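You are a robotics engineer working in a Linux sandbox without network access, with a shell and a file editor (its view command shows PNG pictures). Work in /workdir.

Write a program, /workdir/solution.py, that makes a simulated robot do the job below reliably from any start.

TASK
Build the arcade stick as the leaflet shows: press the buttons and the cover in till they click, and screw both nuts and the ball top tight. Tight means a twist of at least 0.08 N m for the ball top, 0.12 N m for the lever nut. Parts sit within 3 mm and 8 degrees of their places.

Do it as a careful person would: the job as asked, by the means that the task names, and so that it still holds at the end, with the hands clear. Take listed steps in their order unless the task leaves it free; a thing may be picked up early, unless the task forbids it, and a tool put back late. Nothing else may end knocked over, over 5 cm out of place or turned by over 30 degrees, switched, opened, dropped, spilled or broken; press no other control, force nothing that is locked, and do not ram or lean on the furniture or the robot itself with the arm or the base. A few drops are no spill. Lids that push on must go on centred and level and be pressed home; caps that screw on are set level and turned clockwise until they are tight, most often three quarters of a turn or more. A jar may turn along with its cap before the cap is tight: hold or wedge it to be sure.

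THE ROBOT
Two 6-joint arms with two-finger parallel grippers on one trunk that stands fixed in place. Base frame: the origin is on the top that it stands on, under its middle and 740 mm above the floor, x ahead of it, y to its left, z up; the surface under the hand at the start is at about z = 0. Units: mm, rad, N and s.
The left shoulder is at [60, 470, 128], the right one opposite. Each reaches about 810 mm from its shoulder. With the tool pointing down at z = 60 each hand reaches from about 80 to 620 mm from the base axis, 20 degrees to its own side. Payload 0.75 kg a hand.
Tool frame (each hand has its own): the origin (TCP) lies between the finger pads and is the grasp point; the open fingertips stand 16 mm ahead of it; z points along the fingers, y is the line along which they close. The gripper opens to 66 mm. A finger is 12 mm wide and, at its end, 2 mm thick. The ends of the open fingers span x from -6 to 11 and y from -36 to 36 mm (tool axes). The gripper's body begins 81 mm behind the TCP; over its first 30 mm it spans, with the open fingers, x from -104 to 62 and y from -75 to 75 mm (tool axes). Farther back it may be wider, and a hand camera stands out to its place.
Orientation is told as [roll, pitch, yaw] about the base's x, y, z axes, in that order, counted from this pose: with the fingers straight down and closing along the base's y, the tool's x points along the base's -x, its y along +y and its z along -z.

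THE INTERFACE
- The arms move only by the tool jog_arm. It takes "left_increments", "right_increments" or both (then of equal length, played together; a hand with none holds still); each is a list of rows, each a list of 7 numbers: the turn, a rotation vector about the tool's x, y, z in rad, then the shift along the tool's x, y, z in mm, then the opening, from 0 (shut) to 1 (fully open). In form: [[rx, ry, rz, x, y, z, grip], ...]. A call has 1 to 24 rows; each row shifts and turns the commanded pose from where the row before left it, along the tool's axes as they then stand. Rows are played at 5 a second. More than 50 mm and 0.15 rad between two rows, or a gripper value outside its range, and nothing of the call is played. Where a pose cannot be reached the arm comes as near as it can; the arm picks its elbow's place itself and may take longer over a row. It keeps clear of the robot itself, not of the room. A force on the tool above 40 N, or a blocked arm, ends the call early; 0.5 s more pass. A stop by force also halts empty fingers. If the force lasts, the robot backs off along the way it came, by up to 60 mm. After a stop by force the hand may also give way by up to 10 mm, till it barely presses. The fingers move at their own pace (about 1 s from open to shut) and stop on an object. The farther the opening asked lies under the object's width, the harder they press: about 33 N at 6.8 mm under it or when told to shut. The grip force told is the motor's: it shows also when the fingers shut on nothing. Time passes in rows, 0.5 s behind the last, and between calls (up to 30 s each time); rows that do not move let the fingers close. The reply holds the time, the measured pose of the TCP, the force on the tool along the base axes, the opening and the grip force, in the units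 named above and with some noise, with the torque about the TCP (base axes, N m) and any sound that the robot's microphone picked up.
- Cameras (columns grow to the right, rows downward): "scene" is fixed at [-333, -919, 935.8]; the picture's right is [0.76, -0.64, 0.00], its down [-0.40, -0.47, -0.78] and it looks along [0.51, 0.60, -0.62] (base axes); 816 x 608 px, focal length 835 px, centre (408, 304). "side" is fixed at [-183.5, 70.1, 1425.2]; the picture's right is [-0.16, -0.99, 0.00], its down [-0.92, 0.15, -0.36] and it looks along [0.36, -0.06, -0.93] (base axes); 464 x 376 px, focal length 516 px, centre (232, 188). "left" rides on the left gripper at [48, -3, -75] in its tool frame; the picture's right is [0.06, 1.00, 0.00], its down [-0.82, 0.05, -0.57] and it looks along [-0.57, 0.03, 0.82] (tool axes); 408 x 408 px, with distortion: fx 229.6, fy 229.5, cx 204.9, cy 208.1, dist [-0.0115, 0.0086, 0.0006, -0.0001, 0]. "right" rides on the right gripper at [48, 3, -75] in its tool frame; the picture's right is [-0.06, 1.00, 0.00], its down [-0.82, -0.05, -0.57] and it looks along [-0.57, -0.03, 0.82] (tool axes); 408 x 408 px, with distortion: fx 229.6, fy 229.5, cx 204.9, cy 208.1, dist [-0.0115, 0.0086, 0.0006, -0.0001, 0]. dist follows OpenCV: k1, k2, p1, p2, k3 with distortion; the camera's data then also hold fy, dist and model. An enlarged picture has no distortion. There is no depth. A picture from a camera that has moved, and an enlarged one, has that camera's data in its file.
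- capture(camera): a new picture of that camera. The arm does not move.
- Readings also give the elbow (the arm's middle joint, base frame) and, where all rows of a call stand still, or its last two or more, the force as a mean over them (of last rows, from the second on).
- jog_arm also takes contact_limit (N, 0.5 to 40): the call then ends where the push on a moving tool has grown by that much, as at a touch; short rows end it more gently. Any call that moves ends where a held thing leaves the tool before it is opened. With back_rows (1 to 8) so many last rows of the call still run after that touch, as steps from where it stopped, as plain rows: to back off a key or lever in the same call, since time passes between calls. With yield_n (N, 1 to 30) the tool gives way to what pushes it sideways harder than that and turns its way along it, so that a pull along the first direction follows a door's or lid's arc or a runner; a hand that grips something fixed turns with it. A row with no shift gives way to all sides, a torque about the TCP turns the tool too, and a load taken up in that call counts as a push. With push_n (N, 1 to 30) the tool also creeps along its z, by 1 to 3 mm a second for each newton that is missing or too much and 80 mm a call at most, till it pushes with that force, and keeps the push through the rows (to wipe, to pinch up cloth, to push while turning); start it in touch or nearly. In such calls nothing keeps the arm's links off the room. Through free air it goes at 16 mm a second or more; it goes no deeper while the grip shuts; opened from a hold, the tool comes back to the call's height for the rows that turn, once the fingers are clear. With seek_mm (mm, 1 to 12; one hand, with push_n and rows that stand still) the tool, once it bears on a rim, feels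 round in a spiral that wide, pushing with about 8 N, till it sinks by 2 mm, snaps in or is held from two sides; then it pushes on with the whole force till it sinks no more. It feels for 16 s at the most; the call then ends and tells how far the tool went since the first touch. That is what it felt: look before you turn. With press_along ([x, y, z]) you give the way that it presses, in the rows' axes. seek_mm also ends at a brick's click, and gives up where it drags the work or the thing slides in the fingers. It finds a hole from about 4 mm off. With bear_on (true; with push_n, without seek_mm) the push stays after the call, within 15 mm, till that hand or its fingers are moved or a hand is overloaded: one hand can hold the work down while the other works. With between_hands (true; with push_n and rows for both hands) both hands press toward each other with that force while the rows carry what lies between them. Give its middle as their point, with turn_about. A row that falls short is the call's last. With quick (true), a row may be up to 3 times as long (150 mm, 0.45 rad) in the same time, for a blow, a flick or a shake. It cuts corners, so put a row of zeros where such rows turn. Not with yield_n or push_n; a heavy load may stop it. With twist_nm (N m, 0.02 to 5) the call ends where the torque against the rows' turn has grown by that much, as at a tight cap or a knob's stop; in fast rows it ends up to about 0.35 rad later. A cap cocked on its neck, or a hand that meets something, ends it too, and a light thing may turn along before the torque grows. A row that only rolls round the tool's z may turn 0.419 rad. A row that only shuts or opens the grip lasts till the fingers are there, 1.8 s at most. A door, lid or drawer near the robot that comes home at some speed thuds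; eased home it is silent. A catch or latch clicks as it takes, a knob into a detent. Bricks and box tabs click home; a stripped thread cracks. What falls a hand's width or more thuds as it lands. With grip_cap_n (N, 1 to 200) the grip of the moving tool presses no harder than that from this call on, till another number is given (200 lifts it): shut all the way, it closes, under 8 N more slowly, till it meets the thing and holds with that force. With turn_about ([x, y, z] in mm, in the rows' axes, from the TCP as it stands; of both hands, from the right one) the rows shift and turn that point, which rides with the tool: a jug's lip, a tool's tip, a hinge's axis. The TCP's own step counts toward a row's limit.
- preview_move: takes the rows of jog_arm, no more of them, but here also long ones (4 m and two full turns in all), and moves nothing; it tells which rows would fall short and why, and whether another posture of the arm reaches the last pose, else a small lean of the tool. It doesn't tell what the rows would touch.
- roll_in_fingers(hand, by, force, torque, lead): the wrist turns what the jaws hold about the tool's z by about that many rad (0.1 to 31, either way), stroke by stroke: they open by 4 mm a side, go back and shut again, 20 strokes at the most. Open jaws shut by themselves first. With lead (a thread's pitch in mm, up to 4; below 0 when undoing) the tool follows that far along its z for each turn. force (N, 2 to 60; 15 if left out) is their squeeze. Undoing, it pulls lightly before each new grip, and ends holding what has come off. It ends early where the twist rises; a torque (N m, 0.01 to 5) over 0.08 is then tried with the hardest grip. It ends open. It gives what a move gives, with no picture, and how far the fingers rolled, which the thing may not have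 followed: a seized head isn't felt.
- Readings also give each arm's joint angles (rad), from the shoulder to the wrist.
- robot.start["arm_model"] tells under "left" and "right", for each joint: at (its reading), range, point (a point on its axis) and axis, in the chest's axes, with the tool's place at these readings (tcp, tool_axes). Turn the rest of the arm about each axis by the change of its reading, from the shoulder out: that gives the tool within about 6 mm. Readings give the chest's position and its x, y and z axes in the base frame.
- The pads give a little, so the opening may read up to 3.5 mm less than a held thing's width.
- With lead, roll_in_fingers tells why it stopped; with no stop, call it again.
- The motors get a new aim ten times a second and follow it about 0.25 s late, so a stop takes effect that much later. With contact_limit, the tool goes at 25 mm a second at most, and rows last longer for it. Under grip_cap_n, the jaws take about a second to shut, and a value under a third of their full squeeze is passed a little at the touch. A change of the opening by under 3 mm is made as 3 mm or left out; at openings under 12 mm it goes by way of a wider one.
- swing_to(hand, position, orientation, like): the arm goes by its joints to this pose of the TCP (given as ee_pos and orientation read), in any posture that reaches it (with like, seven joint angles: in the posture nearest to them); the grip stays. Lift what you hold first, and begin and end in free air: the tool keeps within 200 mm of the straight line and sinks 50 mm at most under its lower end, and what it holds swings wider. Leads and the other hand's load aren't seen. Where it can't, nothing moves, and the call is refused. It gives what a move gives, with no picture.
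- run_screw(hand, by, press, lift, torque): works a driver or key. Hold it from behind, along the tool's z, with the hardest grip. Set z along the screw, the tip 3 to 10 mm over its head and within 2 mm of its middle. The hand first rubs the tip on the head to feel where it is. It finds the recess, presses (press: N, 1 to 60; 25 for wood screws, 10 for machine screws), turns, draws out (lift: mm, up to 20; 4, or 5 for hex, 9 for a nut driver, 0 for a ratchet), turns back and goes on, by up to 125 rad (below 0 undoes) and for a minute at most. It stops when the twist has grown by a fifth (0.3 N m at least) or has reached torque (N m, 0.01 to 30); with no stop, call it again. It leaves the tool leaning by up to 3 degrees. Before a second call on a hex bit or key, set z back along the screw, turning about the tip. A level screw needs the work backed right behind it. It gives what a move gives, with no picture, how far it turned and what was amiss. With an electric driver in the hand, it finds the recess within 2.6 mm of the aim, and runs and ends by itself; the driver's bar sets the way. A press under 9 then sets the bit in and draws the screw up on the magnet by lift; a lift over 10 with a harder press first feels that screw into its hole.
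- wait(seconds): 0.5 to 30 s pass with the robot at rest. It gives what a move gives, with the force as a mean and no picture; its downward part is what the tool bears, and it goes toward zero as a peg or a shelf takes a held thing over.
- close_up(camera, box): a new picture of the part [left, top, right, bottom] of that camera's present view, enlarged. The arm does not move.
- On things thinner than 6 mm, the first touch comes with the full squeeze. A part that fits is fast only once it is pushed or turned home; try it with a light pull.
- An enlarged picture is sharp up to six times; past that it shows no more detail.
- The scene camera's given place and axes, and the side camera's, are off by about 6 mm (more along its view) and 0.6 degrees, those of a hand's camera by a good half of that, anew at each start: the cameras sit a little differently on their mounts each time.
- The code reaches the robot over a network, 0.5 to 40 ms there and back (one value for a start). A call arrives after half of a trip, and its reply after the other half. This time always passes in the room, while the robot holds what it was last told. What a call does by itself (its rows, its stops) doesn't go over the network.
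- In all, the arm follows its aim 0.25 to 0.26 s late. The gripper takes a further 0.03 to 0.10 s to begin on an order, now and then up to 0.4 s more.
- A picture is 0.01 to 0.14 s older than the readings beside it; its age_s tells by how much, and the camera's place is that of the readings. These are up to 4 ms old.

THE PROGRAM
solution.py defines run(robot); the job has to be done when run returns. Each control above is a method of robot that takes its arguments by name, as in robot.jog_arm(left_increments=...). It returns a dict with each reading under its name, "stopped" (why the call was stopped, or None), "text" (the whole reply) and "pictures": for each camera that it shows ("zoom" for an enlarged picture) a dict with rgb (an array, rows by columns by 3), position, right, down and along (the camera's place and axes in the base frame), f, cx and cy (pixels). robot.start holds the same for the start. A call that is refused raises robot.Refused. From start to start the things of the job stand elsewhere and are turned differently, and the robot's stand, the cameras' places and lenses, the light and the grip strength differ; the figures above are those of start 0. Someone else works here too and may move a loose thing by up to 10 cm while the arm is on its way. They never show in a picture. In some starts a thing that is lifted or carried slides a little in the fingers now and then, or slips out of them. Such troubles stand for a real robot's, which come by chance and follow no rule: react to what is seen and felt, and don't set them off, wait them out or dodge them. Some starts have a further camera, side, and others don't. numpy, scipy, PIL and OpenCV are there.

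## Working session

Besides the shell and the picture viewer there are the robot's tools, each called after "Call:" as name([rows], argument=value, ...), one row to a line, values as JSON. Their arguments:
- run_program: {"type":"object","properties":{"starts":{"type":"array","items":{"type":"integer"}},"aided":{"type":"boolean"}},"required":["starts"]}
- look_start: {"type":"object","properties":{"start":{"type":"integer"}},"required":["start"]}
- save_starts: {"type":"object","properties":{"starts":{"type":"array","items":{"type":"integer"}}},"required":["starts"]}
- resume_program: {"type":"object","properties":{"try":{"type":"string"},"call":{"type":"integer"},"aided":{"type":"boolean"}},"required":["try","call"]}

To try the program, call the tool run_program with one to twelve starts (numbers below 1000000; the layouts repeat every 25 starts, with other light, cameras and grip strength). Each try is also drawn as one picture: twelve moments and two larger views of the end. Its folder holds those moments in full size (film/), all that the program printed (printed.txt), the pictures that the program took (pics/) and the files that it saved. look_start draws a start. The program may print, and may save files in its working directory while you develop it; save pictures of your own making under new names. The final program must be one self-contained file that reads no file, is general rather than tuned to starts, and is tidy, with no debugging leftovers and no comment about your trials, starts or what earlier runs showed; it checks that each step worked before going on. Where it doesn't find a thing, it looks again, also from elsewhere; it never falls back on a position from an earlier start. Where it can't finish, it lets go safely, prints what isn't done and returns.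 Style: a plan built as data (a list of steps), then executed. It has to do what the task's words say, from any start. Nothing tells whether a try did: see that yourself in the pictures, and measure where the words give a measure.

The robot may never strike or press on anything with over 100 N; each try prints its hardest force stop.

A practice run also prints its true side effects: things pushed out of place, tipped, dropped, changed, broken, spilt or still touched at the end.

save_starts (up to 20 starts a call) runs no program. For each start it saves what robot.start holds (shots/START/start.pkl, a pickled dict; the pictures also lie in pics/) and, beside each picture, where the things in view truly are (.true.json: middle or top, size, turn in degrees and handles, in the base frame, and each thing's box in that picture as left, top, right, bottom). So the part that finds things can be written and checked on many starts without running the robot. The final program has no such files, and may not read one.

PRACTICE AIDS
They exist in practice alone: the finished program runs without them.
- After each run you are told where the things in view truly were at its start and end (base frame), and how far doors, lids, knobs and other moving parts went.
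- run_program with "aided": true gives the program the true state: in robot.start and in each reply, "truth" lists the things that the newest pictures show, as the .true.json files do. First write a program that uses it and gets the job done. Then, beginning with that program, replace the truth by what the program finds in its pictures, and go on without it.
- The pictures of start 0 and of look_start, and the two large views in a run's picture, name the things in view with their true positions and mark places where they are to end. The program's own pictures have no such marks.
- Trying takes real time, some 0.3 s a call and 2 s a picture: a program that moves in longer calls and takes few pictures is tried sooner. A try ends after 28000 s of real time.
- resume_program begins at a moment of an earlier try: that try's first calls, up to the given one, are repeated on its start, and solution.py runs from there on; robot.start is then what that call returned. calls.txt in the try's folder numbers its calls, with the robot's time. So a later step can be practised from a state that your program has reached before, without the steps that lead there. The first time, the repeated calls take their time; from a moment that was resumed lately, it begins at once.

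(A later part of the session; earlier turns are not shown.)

```bash
cd /workdir && wc -l src/*.py dev/*.py && cat dev/build.sh
```

```text
   201 src/a_geometry.py
   191 src/b_vision.py
   232 src/c_parts.py
   397 src/d_hand.py
   107 src/e_room.py
   118 src/f_bench.py
   191 src/g_skills.py
   187 src/h_fit.py
    20 dev/a1.py
    39 dev/a2.py
    38 dev/a3.py
    21 dev/a4.py
    20 dev/d1.py
    22 dev/d2.py
    18 dev/d3.py
    18 dev/d4.py
    18 dev/dbg.py
    24 dev/e1.py
    37 dev/e2.py
    22 dev/e3.py
    49 dev/f1.py
    60 dev/g1.py
    60 dev/g2.py
    17 dev/h1.py
    29 dev/h2.py
    50 dev/harness.py
    13 dev/j1.py
     5 dev/j2.py
     6 dev/k1.py
    70 dev/kin0.py
    39 dev/m1.py
    19 dev/m2.py
    18 dev/mont.py
    13 dev/p1.py
  1624 dev/sol.py
    11 dev/t1.py
    32 dev/t2.py
    14 dev/t3.py
    13 dev/t4.py
    12 dev/t5.py
    12 dev/t6.py
    16 dev/t7.py
    17 dev/util.py
    99 dev/vis0.py
    16 dev/x1.py
    42 dev/x2.py
    21 dev/x3.py
     7 dev/x4.py
    16 dev/x5.py
    11 dev/x6.py
    15 dev/x7.py
    15 dev/x8.py
  4362 total
#!/bin/bash
# usage: dev/build.sh [extra files appended]
cd /workdir; cat src/*.py "$@" > solution.py; cat src/*.py > dev/sol.py; python3 -m py_compile solution.py && wc -l solution.py
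```

```bash
cd /workdir && cat src/a_geometry.py src/b_vision.py
```

```text
"""Builds the arcade stick of the leaflet with two arms and their hand cameras.

Each arm first calibrates itself against the case.  Every part is then found, picked, measured
in the fingers, brought to its place on the case as the camera sees it, seated and checked.
Units are mm, rad, N and s; a pose is a 4 x 4 matrix.
"""
from copy import copy
from dataclasses import dataclass
from functools import cached_property
from itertools import islice

import cv2
import numpy as np
from scipy.optimize import least_squares
from scipy.spatial.transform import Rotation

DEG = np.pi / 180
DOWN = np.diag([-1.0, 1.0, -1.0])
UP = np.array([0.0, 0.0, 1.0])


class Trouble(Exception):
    """A step did not work out."""


# ---------------------------------------------------------------- poses

def turn(vector):
    return cv2.Rodrigues(np.array(vector, float))[0]


def turn_of(matrix):
    return Rotation.from_matrix(matrix[:3, :3]).as_rotvec()


def pose(rotation, position):
    matrix = np.eye(4)
    matrix[:3, :3], matrix[:3, 3] = rotation, position
    return matrix


def shift(x, y, z):
    return pose(np.eye(3), (x, y, z))


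def level(x, y, z, yaw=0.0):
    return pose(turn(UP * yaw), (x, y, z))


def raised(matrix, height):
    return shift(0, 0, height) @ matrix


def twist(step):
    """The pose of a shift (first three numbers) and a rotation vector (last three)."""
    return pose(turn(step[3:]), step[:3])


def twist_of(matrix):
    return np.r_[matrix[:3, 3], turn_of(matrix)]


def inverse(matrix):
    return pose(matrix[:3, :3].T, -matrix[:3, :3].T @ matrix[:3, 3])


def carry(matrix, points):
    return np.asarray(points, float) @ matrix[:3, :3].T + matrix[:3, 3]


def from_axes(axes, position):
    left, _, right = np.linalg.svd(np.array(axes, float).T)
    return pose(left @ right, position)


def tool_pose(position, yaw, pitch=0.0):
    """Fingers down; the camera looks along yaw, and a positive pitch leans the fingers that way."""
    return pose(turn(UP * yaw) @ turn((0, -pitch, 0)) @ DOWN, position)


def yaw_of(matrix):
    return np.arctan2(-matrix[0, 1], matrix[1, 1])


def tilt_of(matrix):
    return np.arccos(min(1.0, abs(matrix[2, 2])))


def wrap(angle, period=2 * np.pi):
    return (angle + period / 2) % period - period / 2


def length(vectors):
    return np.linalg.norm(vectors, axis=-1)


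def unit(vectors):
    return vectors / (length(vectors)[..., None] + 1e-12)


# ---------------------------------------------------------------- shapes

@dataclass
class Prism:
    """An upright box with rounded corners; a cylinder where the rounding takes the whole width."""
    wide: float
    deep: float
    low: float
    high: float
    rounding: float = 0.0
    x: float = 0.0
    y: float = 0.0
    bevel: float = 0.0      # of the upper edge

    @property
    def extent(self):
        return np.hypot(abs(self.x) + self.wide / 2, abs(self.y) + self.deep / 2)

    def distance(self, points):
        dx = np.abs(points[..., 0] - self.x) - self.wide / 2 + self.rounding
        dy = np.abs(points[..., 1] - self.y) - self.deep / 2 + self.rounding
        side = np.hypot(np.maximum(dx, 0), np.maximum(dy, 0)) + np.minimum(np.maximum(dx, dy), 0) - self.rounding
        cap = np.maximum(self.low - points[..., 2], points[..., 2] - self.high)
        apart = np.hypot(np.maximum(side, 0), np.maximum(cap, 0)) + np.minimum(np.maximum(side, cap), 0)
        return np.maximum(apart, (side + points[..., 2] - self.high + self.bevel) / np.sqrt(2)) if self.bevel else apart

    def rim(self, z, step, inset=0.0):
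        """Rows of point and tangent round the prism at a height, counterclockwise."""
        a, b, r = self.wide / 2 - self.rounding, self.deep / 2 - self.rounding, self.rounding - inset
        rows = []
        for k, (x, y) in enumerate(((a, b), (-a, b), (-a, -b), (a, -b))):
            t = (k + spread(r * np.pi / 2, step)) * np.pi / 2
            rows.append(np.c_[x + r * np.cos(t), y + r * np.sin(t), 0 * t, -np.sin(t), np.cos(t), 0 * t])
            out = np.array([-np.sin(k * np.pi / 2), np.cos(k * np.pi / 2), 0]) * r
            end = (-x, y, 0) if k % 2 == 0 else (x, -y, 0)
            rows.append(stroke(out + (x, y, 0), out + end, step))
        return np.vstack(rows) + (self.x, self.y, z, 0, 0, 0)

    def edges(self, eye, step):
        rows = [self.rim(self.high, step, self.bevel)]
        if self.bevel:
            rows.append(self.rim(self.high - self.bevel, step))
        if self.high > self.low:
            rows.append(self.rim(self.low, step))
            fine = self.rim(0.0, 0.25)
            facing = np.cross(fine[:, 3:], UP) @ eye > (np.cross(fine[:, 3:], UP) * fine[:, :3]).sum(1)
            for x, y in fine[facing != np.roll(facing, 1), :2]:
                rows.append(stroke((x, y, self.low), (x, y, self.high - self.bevel), step))
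        return np.vstack(rows)


@dataclass
class Sphere:
    radius: float
    z: float

    @property
    def high(self):
        return self.z + self.radius

    @property
    def extent(self):
        return self.radius

    def distance(self, points):
        return length(points - UP * self.z) - self.radius

    def edges(self, eye, step):
        sight = eye - UP * self.z
        ratio = self.radius / length(sight)
        across = unit(np.cross(sight, (0.1, 1.0, 0.2)))
        over = unit(np.cross(sight, across))
        t = 2 * np.pi * spread(2 * np.pi * self.radius, step)[:, None]
        ring = self.radius * np.sqrt(1 - ratio ** 2) * (np.cos(t) * across + np.sin(t) * over)
        return np.c_[UP * self.z + sight * ratio ** 2 + ring, np.cos(t) * over - np.sin(t) * across]


def cylinder(diameter, low, high, x=0.0, y=0.0, bevel=0.0):
    return Prism(diameter, diameter, low, high, diameter / 2, x, y, bevel)


def spread(size, step):
    count = int(size / step + 0.5)
    return (np.arange(count) + 0.5) / max(count, 1)


def stroke(start, end, step):
    start, end = np.array(start, float), np.array(end, float)
    t = spread(length(end - start), step)[:, None]
    return np.c_[start + t * (end - start), 0 * t + unit(end - start)]


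def distance_to(solids, points):
    return np.min([solid.distance(points) for solid in solids], axis=0)


def hidden(solids, eye, points):
    """Which points lie behind or in the solids, as seen from the eye."""
    along = np.r_[np.arange(0.0, 12, 0.75), np.arange(12.0, 70, 2)]
    rays = points[:, None] + along[:, None] * unit(eye - points)[:, None]
    return distance_to(solids, rays).min(1) < -0.15


# ---------------------------------------------------------------- pictures

class View:
    """A picture, its lens, and the pose of its camera."""

    def __init__(self, picture):
        self.rgb = picture["rgb"]
        self.focal = np.array([picture["f"], picture.get("fy", picture["f"])])
        self.centre = np.array([picture["cx"], picture["cy"]]) - 0.5
        self.dist = np.array(picture.get("dist", np.zeros(5)), float)
        self.told = from_axes([picture["right"], picture["down"], picture["along"]], picture["position"])
        self.pose = self.told
        self.joints = None
        self.free = np.ones(self.rgb.shape[:2], np.float32)
        logs = np.log(cv2.GaussianBlur(self.rgb.astype(np.float32), (0, 0), 0.6) + 20)
        red, green, blue = cv2.split(logs)
        self.tones = np.dstack([(red + green + blue) / 3, 2 * (red - blue), 2 * green - red - blue])

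    def pixels(self, points):
        """Where points given in the camera's frame show."""
        flat = points[..., :2] / np.maximum(points[..., 2:], 1)
        x, y = flat[..., :1], flat[..., 1:]
        r2 = np.minimum(x * x + y * y, 3)
        k1, k2, p1, p2, k3 = self.dist
        skew = np.concatenate([2 * p1 * x * y + p2 * (r2 + 2 * x * x), p1 * (r2 + 2 * y * y) + 2 * p2 * x * y], -1)
        return (flat * (1 + r2 * (k1 + r2 * (k2 + r2 * k3))) + skew) * self.focal + self.centre

    def sample(self, image, pixels, border=cv2.BORDER_REPLICATE):
        grid = np.atleast_3d(pixels.astype(np.float32)).reshape(len(pixels), -1, 2)
        values = cv2.remap(image, grid, None, cv2.INTER_LINEAR, borderMode=border)
        return values.reshape(pixels.shape[:-1] + image.shape[2:])

    def shows(self, points):
        """Which points of the camera's frame are in the picture and not behind the fingers."""
        return (points[..., 2] > 20) & (self.sample(self.free, self.pixels(points), cv2.BORDER_CONSTANT) > 0.99)

    def cover(self, polygon, margin):
        corners = np.round(np.clip(self.pixels(polygon), -4000, 4000)).astype(np.int32)
        cv2.fillPoly(self.free, [corners], 0)
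        cv2.polylines(self.free, [corners], True, 0, max(1, int(2 * margin)))


@dataclass
class Fit:
    """A model's pose in the camera's frame, with how well its edges were found."""
    seen: np.ndarray
    weight: np.ndarray
    matched: int
    tried: int

    @property
    def share(self):
        return self.matched / max(self.tried, 1)


def find_edges(view, pixels, normals, contrast, reach):
    """The likeliest edge along each normal: its offset and how far it is to be trusted."""
    offsets = np.arange(-int(4 * reach) - 3, int(4 * reach) + 4) * 0.5
    tones = view.sample(view.tones, pixels[:, None] + offsets[:, None] * normals[:, None])
    change, offsets = tones[:, 2:] - tones[:, :-2], offsets[1:-1]
    strength = np.where(contrast.any(1)[:, None], np.maximum((change * contrast[:, None]).sum(2), 0), length(change))
    peak = (strength[:, 1:-1] >= strength[:, :-2]) & (strength[:, 1:-1] > strength[:, 2:])
    score = (np.minimum(strength, 0.25 + 0.1 * strength) * np.exp(-0.5 * (offsets / reach) ** 2))[:, 1:-1] * peak
    row, best = np.arange(len(pixels)), score.argmax(1)
    before, top, after = (strength[row, best + k] for k in range(3))
    fine = 0.25 * np.clip((before - after) / (before - 2 * top + after - 1e-9), -1, 1)
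    return offsets[best + 1] + fine, peak[row, best] * np.clip((top - 0.02) / 0.1, 0, 1)


def fit_edges(view, edges, prior, sigma, reaches, start=None):
    """Moves a model onto the picture's edges.

    edges(seen) gives rows of point, tangent and expected contrast in the model's frame; prior is the
    expected pose in the camera's frame, sigma its spread, and reaches are the search widths in pixels.
    """
    seen = prior if start is None else start
    stiffness = np.diag(1 / np.array(sigma, float) ** 2)
    rows = None
    for stage, reach in enumerate(reaches):
        if stage % 2 == 0:
            rows = edges(seen)
        if len(rows) < 6:
            return Fit(seen, np.zeros((6, 6)), 0, len(rows))
        points = rows[:, :3]
        pixels = view.pixels(carry(seen, points))
        along = unit(view.pixels(carry(seen, points + 0.1 * rows[:, 3:6])) - pixels)
        normals = np.c_[-along[:, 1], along[:, 0]]
        offsets, trust = find_edges(view, pixels, normals, rows[:, 6:], reach)
        goals = pixels + offsets[:, None] * normals
        for _ in range(3):
            spots = carry(seen, points)
            miss = ((view.pixels(spots) - goals) * normals).sum(1)
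            pull = normals * view.focal / spots[:, 2:]
            pull = np.c_[pull, -(pull * spots[:, :2]).sum(1) / spots[:, 2]] @ seen[:3, :3]
            slope = np.c_[pull, np.cross(points, pull)]
            share = trust / (1 + (3 * miss / reach) ** 2) ** 2 / max(1, reach / 2) ** 2
            weight = slope.T @ (slope * share[:, None])
            gradient = slope.T @ (share * miss) + stiffness @ twist_of(inverse(prior) @ seen)
            seen = seen @ twist(-np.linalg.solve(weight + stiffness, gradient))
    return Fit(seen, weight, int(((trust > 0.15) & (np.abs(miss) < reaches[-1] / 2)).sum()), len(rows))


def with_contrast(rows, contrast=(0.0, 0.0, 0.0)):
    return np.c_[rows, np.tile(contrast, (len(rows), 1))]


def flatten(view, seen, xs, ys):
    """The picture laid onto the plane z = 0 of a frame: its pixels, and where it is seen."""
    x, y = np.meshgrid(xs, ys)
    points = carry(seen, np.dstack([x, y, 0 * x]))
    return view.pixels(points), (view.shows(points) & (length(points) < 620)).astype(np.float32)


# ---------------------------------------------------------------- the case

CASE_HEIGHT = 50.0
LARGE_HOLES = [(-6, -17), (-6, -58), (35, -5), (35, -46), (76, -5), (76, -46), (117, -12), (117, -53)]
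SMALL_HOLES = [(35, 62), (76, 62), (117, 62)]
BOARD_POCKET = Prism(76, 44, 0, 0, 0.01, -82, 62)
LEVER_POCKET = Prism(58, 58, 0, 0, 0.01, -92, -26)
STUDS = [(-92, 14), (-92, -66)]
CASE_BODY = Prism(300, 190, -CASE_HEIGHT, 0, 12)
CASE_SOLIDS = [CASE_BODY] + [cylinder(6.1, 0, 7.4, *stud, bevel=1.05) for stud in STUDS]
OPENINGS = ([cylinder(30.4, 0, 0, *hole) for hole in LARGE_HOLES]
            + [cylinder(24.4, 0, 0, *hole) for hole in SMALL_HOLES] + [BOARD_POCKET, LEVER_POCKET])
STRIPE = [(150, 43.7), (-24.5, 43.7), (-42.8, 19), (-42.8, -58), (-60.5, -74), (-150, -74),
          (-150, -83), (-59.5, -83), (-40.5, -65), (-40.5, 18), (-23.5, 34.8), (150, 34.8)]
LIGHTER, DARKER, LESS_ORANGE = (1.0, 0.0, 0.0), (-1.0, 0.0, 0.0), (-0.4, -0.9, 0.0)
STRIPE_EDGES = [((148, 43.7), (-22, 43.7), DARKER), ((-22, 34.8), (148, 34.8), LESS_ORANGE),
                ((-61, -74), (-148, -74), DARKER), ((-148, -82.9), (-61, -82.9), LESS_ORANGE),
                ((-40.5, -56), (-40.5, 17), DARKER), ((-42.8, 17), (-42.8, -56), DARKER)]
CASE_EDGES = np.vstack([with_contrast(shape.rim(0, 2.5)) for shape in OPENINGS + [CASE_BODY]]
                       + [with_contrast(stroke((*a, 0), (*b, 0), 2.5), tone) for a, b, tone in STRIPE_EDGES])


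def band_pass(image, known):
    def mean(width):
        return cv2.GaussianBlur(image * known, (0, 0), width) / (cv2.GaussianBlur(known, (0, 0), width) + 1e-3)
    return (mean(1) - mean(6)) * known


def case_pattern():
    """How warm the colours of the case's top are, in cells of 2 mm."""
    x, y = np.meshgrid(np.arange(-149.5, 150), np.arange(-94.5, 95))
    warmth = (distance_to(OPENINGS, np.dstack([x, y, 0 * x])) <= 0).astype(np.float32)
    cv2.fillPoly(warmth, [np.round(np.array(STRIPE) + (149.5, 94.5)).astype(np.int32)], 3)
    warmth = cv2.resize(warmth, None, fx=0.5, fy=0.5, interpolation=cv2.INTER_AREA)
    return band_pass(warmth, np.ones_like(warmth))


def search_case(view, seen, reach, yaws):
    """Rough poses of the case near an expected one, the best match first."""
    pattern = case_pattern()
    found = []
    for yaw in yaws:
        for scale in (-0.06, 0.0, 0.06):
            trial = seen @ level(0, 0, scale * inverse(seen)[2, 3], yaw)
            pixels, known = flatten(view, trial, np.arange(-149.0 - reach, 150 + reach, 2),
                                    np.arange(-94.0 - reach, 95 + reach, 2))
            warmth = np.clip(band_pass(view.sample(view.tones, pixels)[..., 1], known), -0.5, 0.5)
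            energy = ((cv2.matchTemplate(warmth ** 2, np.ones_like(pattern), cv2.TM_CCORR) + 5)
                      * (cv2.matchTemplate(known, pattern ** 2, cv2.TM_CCORR) + 50))
            _, score, _, (i, j) = cv2.minMaxLoc(cv2.matchTemplate(warmth, pattern, cv2.TM_CCORR) / np.sqrt(energy))
            found.append((score, trial @ shift(2 * i - reach, 2 * j - reach, 0)))
    return [trial for _, trial in sorted(found, key=lambda entry: -entry[0])]


def unhidden(rows, eye, covers):
    """The rows whose points no cover hides; covers are pairs of a pose and solids."""
    for place, solids in covers:
        into = inverse(place)
        points = carry(into, rows[:, :3])
        near = np.flatnonzero(distance_to(solids, points) < 70)
        rows = np.delete(rows, near[hidden(solids, carry(into, eye), points[near])], 0)
    return rows


def fit_case(view, prior, sigma, reaches, fitted, covers=()):
    """Fits the case with the parts on it; covers are what else hides it, in its frame."""
    eye = inverse(prior)[:3, 3]
    rows = [CASE_EDGES] + [with_contrast(stud.edges(eye, 1.5)) for stud in CASE_SOLIDS[1:]]
    for thing in fitted:
        own = thing.kind.form.edges(carry(inverse(thing.pose), eye), 4)
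        own = np.c_[carry(thing.pose, own[:, :3]), own[:, 3:] @ thing.pose[:3, :3].T]
        rows.append(with_contrast(own[own[:, 2] > 0.5]))
    rows = np.vstack(rows)
    covers = [(np.eye(4), CASE_SOLIDS[1:]), *covers] + [(thing.pose, thing.kind.form.solids) for thing in fitted]
    rows = unhidden(rows[view.shows(carry(prior, rows[:, :3]))], eye, covers)
    return fit_edges(view, lambda seen: rows[view.shows(carry(seen, rows[:, :3]))], prior, sigma, reaches)
```

```bash
cd /workdir && cat src/c_parts.py
```

```text
# ---------------------------------------------------------------- the parts

@dataclass(eq=False)
class Form:
    """The shape of a part that stands on z = 0, and how the fingers take it."""
    solids: list
    marks: list             # flat outlines on the solids, such as the mouths of holes
    outline: list           # flat outlines at one height, by which the part is searched for
    face: list              # points that show its colour
    grip_width: float
    grip_height: float
    grip_depth: float       # how far the fingertips reach below that height
    symmetry: float = 0.0   # the turn after which it looks the same; 0 where it is round
    grip_yaws: tuple = tuple(np.arange(0, 360, 15) * DEG)

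    @property
    def radius(self):
        return length(self.outline[0].rim(0, 2)[:, :2]).max()

    @property
    def height(self):
        return max(solid.high for solid in self.solids)

    @cached_property
    def skin(self):
        eyes = [(300, 0, 0), (0, 300, 0), (0, 0, 300)]
        return np.vstack([solid.edges(np.array(eye, float), 8)[:, :3] for solid in self.solids for eye in eyes])

    def grasp(self, yaw, pitch):
        """The tool's pose on the part; the middle of the pads lies off the tool's axis."""
        rise = max(0.0, self.grip_depth * (np.cos(pitch) - 1) + 5 * abs(np.sin(pitch)))
        return tool_pose((0, 0, self.grip_height + rise), yaw, pitch) @ shift(-PAD_MIDDLE, 0, self.grip_depth - TIP)

    def edges(self, eye, step):
        rows = np.vstack([shape.edges(eye, step) for shape in self.solids + self.marks])
        return rows[~hidden(self.solids, eye, rows[:, :3])]


@dataclass(eq=False)
class Kind:
    name: str
    form: Form
    count: int
    hue: tuple = (-180, 180)
    saturation: tuple = (0.0, 1.0)
    brightness: tuple = (0.0, 99.0)     # compared with the ground round it

    def has_colour(self, colour, ground):
        hue, saturation, _ = cv2.cvtColor(np.float32([[colour]]) / 255, cv2.COLOR_RGB2HSV)[0, 0]
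        values = (wrap(hue, 360), saturation, colour.sum() / (ground.sum() + 1))
        return all(low <= value <= high for value, (low, high) in zip(values, (self.hue, self.saturation, self.brightness)))


@dataclass(eq=False)
class Thing:
    kind: Kind
    pose: np.ndarray
    score: float = 1.0
    sharpness: float = 0.0  # pixels per mm in the picture that showed it

    @property
    def merit(self):
        return (self.score - 0.6) * min(self.sharpness, 2.0) ** 2

    @property
    def place(self):
        return self.pose[:3, 3]

    def overlaps(self, other):
        return any(a.kind.form.outline[0].distance(carry(inverse(a.pose), b.place) * (1, 1, 0) + UP * a.kind.form.outline[0].high) < 4
                   for a, b in ((self, other), (other, self)))


def ring(diameter, z, x=0.0, y=0.0):
    return cylinder(diameter, z, z, x, y)


def spots(diameter, z):
    return ring(diameter, z).rim(z, diameter / 4)[:, :3]


def button(body):
    return Form([cylinder(body, 1.8, 17), cylinder(body + 4, 17, 21, bevel=1.1), cylinder(body - 4.6, 20, 25.3, bevel=0.75)],
                [ring(body - 3.7, 21)], [ring(body + 4, 19)], spots(body / 2, 25), body + 4, 18.5, 5.5)


LARGE, SMALL = button(29.7), button(23.7)
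NUT = Kind("nut", Form([cylinder(15, 0, 3), cylinder(19.95, 3, 12, bevel=0.78)], [ring(6.5, 12)],
                       [ring(19.4, 11.5), ring(6.5, 11.5)], spots(13, 12), 20, 8, 3.5), 2, (22, 65), (0.3, 1))
SLEEVE = Kind("sleeve", Form([cylinder(13.2, 0, 32, bevel=0.63)], [ring(9.6, 32)], [ring(11.5, 32)],
                             np.r_[spots(11.4, 32), spots(11.4, 28), spots(11.4, 24)], 13, 24, 7), 1, (5, 35), (0.3, 1))
DISC = Kind("dust disc", Form([cylinder(37.8, 0, 2.4), cylinder(22, 3.5, 9)], [ring(14, 9)], [ring(37.8, 2)],
                              np.r_[spots(30, 2.4), spots(18, 9)], 22, 6.5, 2.5), 1, saturation=(0, 0.45), brightness=(0, 0.95))
BALL = Kind("ball top", Form([Sphere(17.4, 16.6)], [], [ring(35.5, 16.6)], spots(18, 31), 35, 16.6, 8), 1, (-15, 14), (0.45, 1))
BOARD = Kind("encoder board",
             Form([Prism(73.9, 41.9, 1.1, 2.7, 2.3), Prism(16.1, 18, 2.7, 14.3, 0.5), Prism(5.1, 30, 2.7, 7.9, 0.1, 31),
                   Prism(5.1, 30, 2.7, 7.9, 0.1, -31)], [],
                  [Prism(74, 42, 5, 5, 2), Prism(5, 30, 5, 5, 0.1, 31), Prism(5, 30, 5, 5, 0.1, -31)],
                  [(x, y, 2.7) for x in (-20, -10, 10, 20) for y in (-16, 16)], 16, 10, 4.5, np.pi, (90 * DEG, -90 * DEG)),
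             1, (110, 175), (0.15, 1))
COVER = Kind("cover", Form([Prism(81.5, 49.5, 7, 11, 3.2, bevel=1.05), Prism(74.6, 42, 0, 7, 1)], [],
                           [Prism(81.5, 49.5, 10, 10, 3)], spots(36, 11), 50, 8.5, 4, np.pi, (0, np.pi)), 1, (5, 35), (0.25, 1))
LEVER = Kind("lever unit",
             Form([Prism(54.5, 101.9, 27.3, 29.3, 6), Prism(55.8, 55.8, 0, 27.3, 1), cylinder(9, 29.3, 61.2, bevel=1.4),
                   cylinder(6.1, 61.2, 69.3, bevel=1)], [ring(7.2, 29.3, 0, 40), ring(7.2, 29.3, 0, -40)],
                  [Prism(54.5, 102, 29, 29, 6), ring(7.2, 29, 0, 40), ring(7.2, 29, 0, -40)],
                  spots(44, 29.3), 9, 50, 9, np.pi), 1, saturation=(0, 0.35))
WHITE = Kind("white button", SMALL, 3, saturation=(0, 0.3), brightness=(1.1, 99))
RED = Kind("red button", LARGE, 2, (-15, 14), (0.3, 1))
YELLOW = Kind("yellow button", LARGE, 2, (35, 70), (0.25, 1))
GREEN = Kind("green button", LARGE, 2, (105, 160), (0.3, 1))
BLUE = Kind("blue button", LARGE, 2, (-165, -115), (0.3, 1))
KINDS = [BOARD, COVER, WHITE, RED, YELLOW, GREEN, BLUE, LEVER, NUT, SLEEVE, DISC, BALL]


def fit_form(view, form, prior, sigma, reach, covers=(), start=None):
    """Fits a part, searching this many mm round where it is expected; covers are in the camera's frame."""
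    scale = view.focal[0] / prior[2, 3]
    finest = max(1.2, 0.55 * scale)

    def edges(seen):
        rows = form.edges(inverse(seen)[:3, 3], max(0.7, 1.5 / scale, form.radius / 25))
        rows = rows[view.shows(carry(seen, rows[:, :3]))]
        into = inverse(seen)
        return with_contrast(unhidden(rows, into[:3, 3], [(into @ place, solids) for place, solids in covers]))
    return fit_edges(view, edges, prior, sigma, np.geomspace(max(reach * scale, finest), finest, 6), start)


def weigh(form, seen, prior, doubt, axes=None):
    """Weighs a fitted pose, whose distance rests on the part's size alone, against an expected one.

    doubt is the spread of the expected pose along the axes of a frame, or else along its own.
    """
    axes = (prior if axes is None else axes)[:3, :3]
    middle, expected = (carry(matrix, UP * form.outline[0].high) for matrix in (seen, prior))
    noise = 0.1 ** 2 * np.eye(3) + np.outer(middle, middle) * (0.003 + 0.1 / form.radius) ** 2
    doubt = axes @ np.diag(np.square(doubt)) @ axes.T
    return shift(*noise @ np.linalg.solve(doubt + noise, expected - middle)) @ seen


def direction_field(view, seen, xs, ys):
    """The direction of the picture's edges on a plane, as the cosine and sine of twice their angle."""
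    pixels, known = flatten(view, seen, xs, ys)
    cell = (xs[1] - xs[0]) * view.focal[0] / abs(inverse(seen)[2, 3])
    tones = view.sample(cv2.GaussianBlur(view.tones, (0, 0), max(0.3, 0.4 * cell)), pixels)
    dx, dy = (cv2.Sobel(tones, cv2.CV_32F, k, 1 - k, scale=1 / 8) for k in (1, 0))
    weight = known / ((dx * dx + dy * dy).sum(2) + (0.03 * min(cell, 1.0)) ** 2)
    return (dx * dx - dy * dy).sum(2) * weight, 2 * (dx * dy).sum(2) * weight


def match_outline(view, form, area):
    """Poses on the bench, within an area (least and greatest x and y), where a form's outline shows."""
    cell = float(np.clip(form.radius / 12, 1.0, 2.5))
    xs, ys = np.arange(area[0], area[2], cell), np.arange(area[1], area[3], cell)
    fields = direction_field(view, inverse(view.pose) @ shift(0, 0, form.outline[0].high + 2), xs, ys)
    rows = np.vstack([shape.rim(0, 0.5) for shape in form.outline])
    half = int(form.radius / cell) + 2
    yaws = np.arange(0, form.symmetry, 5 * DEG) if form.symmetry else [0.0]
    scores = []
    for yaw in yaws:
        i, j = np.round(carry(level(0, 0, 0, yaw), rows[:, :3])[:, :2] / cell + half).astype(int).T
        angle = 2 * (np.arctan2(rows[:, 4], rows[:, 3]) + yaw)
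        score = 0
        for image, wave in zip(fields, (np.cos, np.sin)):
            kernel = np.zeros((2 * half + 1, 2 * half + 1), np.float32)
            np.add.at(kernel, (j, i), -wave(angle) / len(rows))
            score = score + cv2.filter2D(image, -1, kernel, borderType=cv2.BORDER_CONSTANT)
        scores.append(score)
    best = np.max(scores, axis=0)
    peaks = np.argwhere((best > 0.45) & (best == cv2.dilate(best, np.ones((half, half)))))
    return [level(xs[i], ys[j], 0, yaws[np.argmax([score[j, i] for score in scores])]) for j, i in peaks]


def colours_of(view, form, seen):
    """The colour of a part's face and that of the ground round it."""
    around = form.outline[0].rim(0, 4)
    around = around[:, :3] + 8 * np.cross(around[:, 3:], UP) + UP * form.outline[0].high
    return [np.median(view.sample(view.rgb, view.pixels(carry(seen, points))), axis=0) for points in (form.face, around)]


def edge_score(view, rows, seen):
    """How well the picture's edges run along a model's, from -1 to 1."""
    rows = rows[view.shows(carry(seen, rows[:, :3]))]
    if len(rows) < 6:
        return 0.0
    pixels = view.pixels(carry(seen, rows[:, :3]))
    along = unit(view.pixels(carry(seen, rows[:, :3] + 0.1 * rows[:, 3:6])) - pixels)
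    with_, across = (((view.sample(view.tones, pixels + way / 2) - view.sample(view.tones, pixels - way / 2)) ** 2).sum(1)
                     for way in (along, along[:, ::-1] * (-1, 1)))
    return float(np.mean((across - with_) / (across + with_ + 0.03 ** 2)))


def likeness(view, form, seen, in_view):
    """How much the picture shows a form at a pose; 0 where too little of it is in view."""
    eye = inverse(seen)[:3, 3]
    rows = form.edges(eye, 1.5)
    if view.shows(carry(seen, rows[:, :3])).mean() < in_view:
        return 0.0
    return edge_score(view, rows, seen)


def judge(view, kind, seen, in_view):
    """How sure it is that a part of this kind shows at a pose."""
    if not kind.has_colour(*colours_of(view, kind.form, seen)):
        return 0.0
    score = likeness(view, kind.form, seen, in_view)
    # A red button has nearly the outline of the ball: it wins where the rim of its plunger shows.
    if kind is RED:
        return min(score, 0.2 + edge_score(view, LARGE.solids[-1].rim(LARGE.height, 1.5), seen))
    return min(score, 0.73) if kind is BALL else score


def detect(view, kinds, area, in_view=0.9):
    """The parts of these kinds that stand in an area of the bench."""
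    found, into = [], inverse(view.pose)
    xs, ys = np.arange(area[0], area[2] + 9, 10), np.arange(area[1], area[3] + 9, 10)
    rows, columns = np.nonzero(flatten(view, into @ shift(0, 0, 15), xs, ys)[1])
    if len(rows) < 9:
        return found
    area = xs[columns.min()] - 10, ys[rows.min()] - 10, xs[columns.max()] + 10, ys[rows.max()] + 10
    for form in dict.fromkeys(kind.form for kind in kinds):
        alike = [kind for kind in kinds if kind.form is form]
        for rough in match_outline(view, form, area):
            seen = into @ rough @ shift(0, 0, 2)
            if any(kind.has_colour(*colours_of(view, form, seen)) for kind in alike):
                spin = 3 * DEG if form.symmetry else 1e-4
                seen = fit_form(view, form, seen, (4, 4, 1.5, 0.3 * DEG, 0.3 * DEG, spin), 2.5).seen
                found += [Thing(kind, view.pose @ seen, judge(view, kind, seen, in_view), view.focal[0] / seen[2, 3])
                          for kind in alike]
    return [thing for thing in found if thing.score > 0.62]
```

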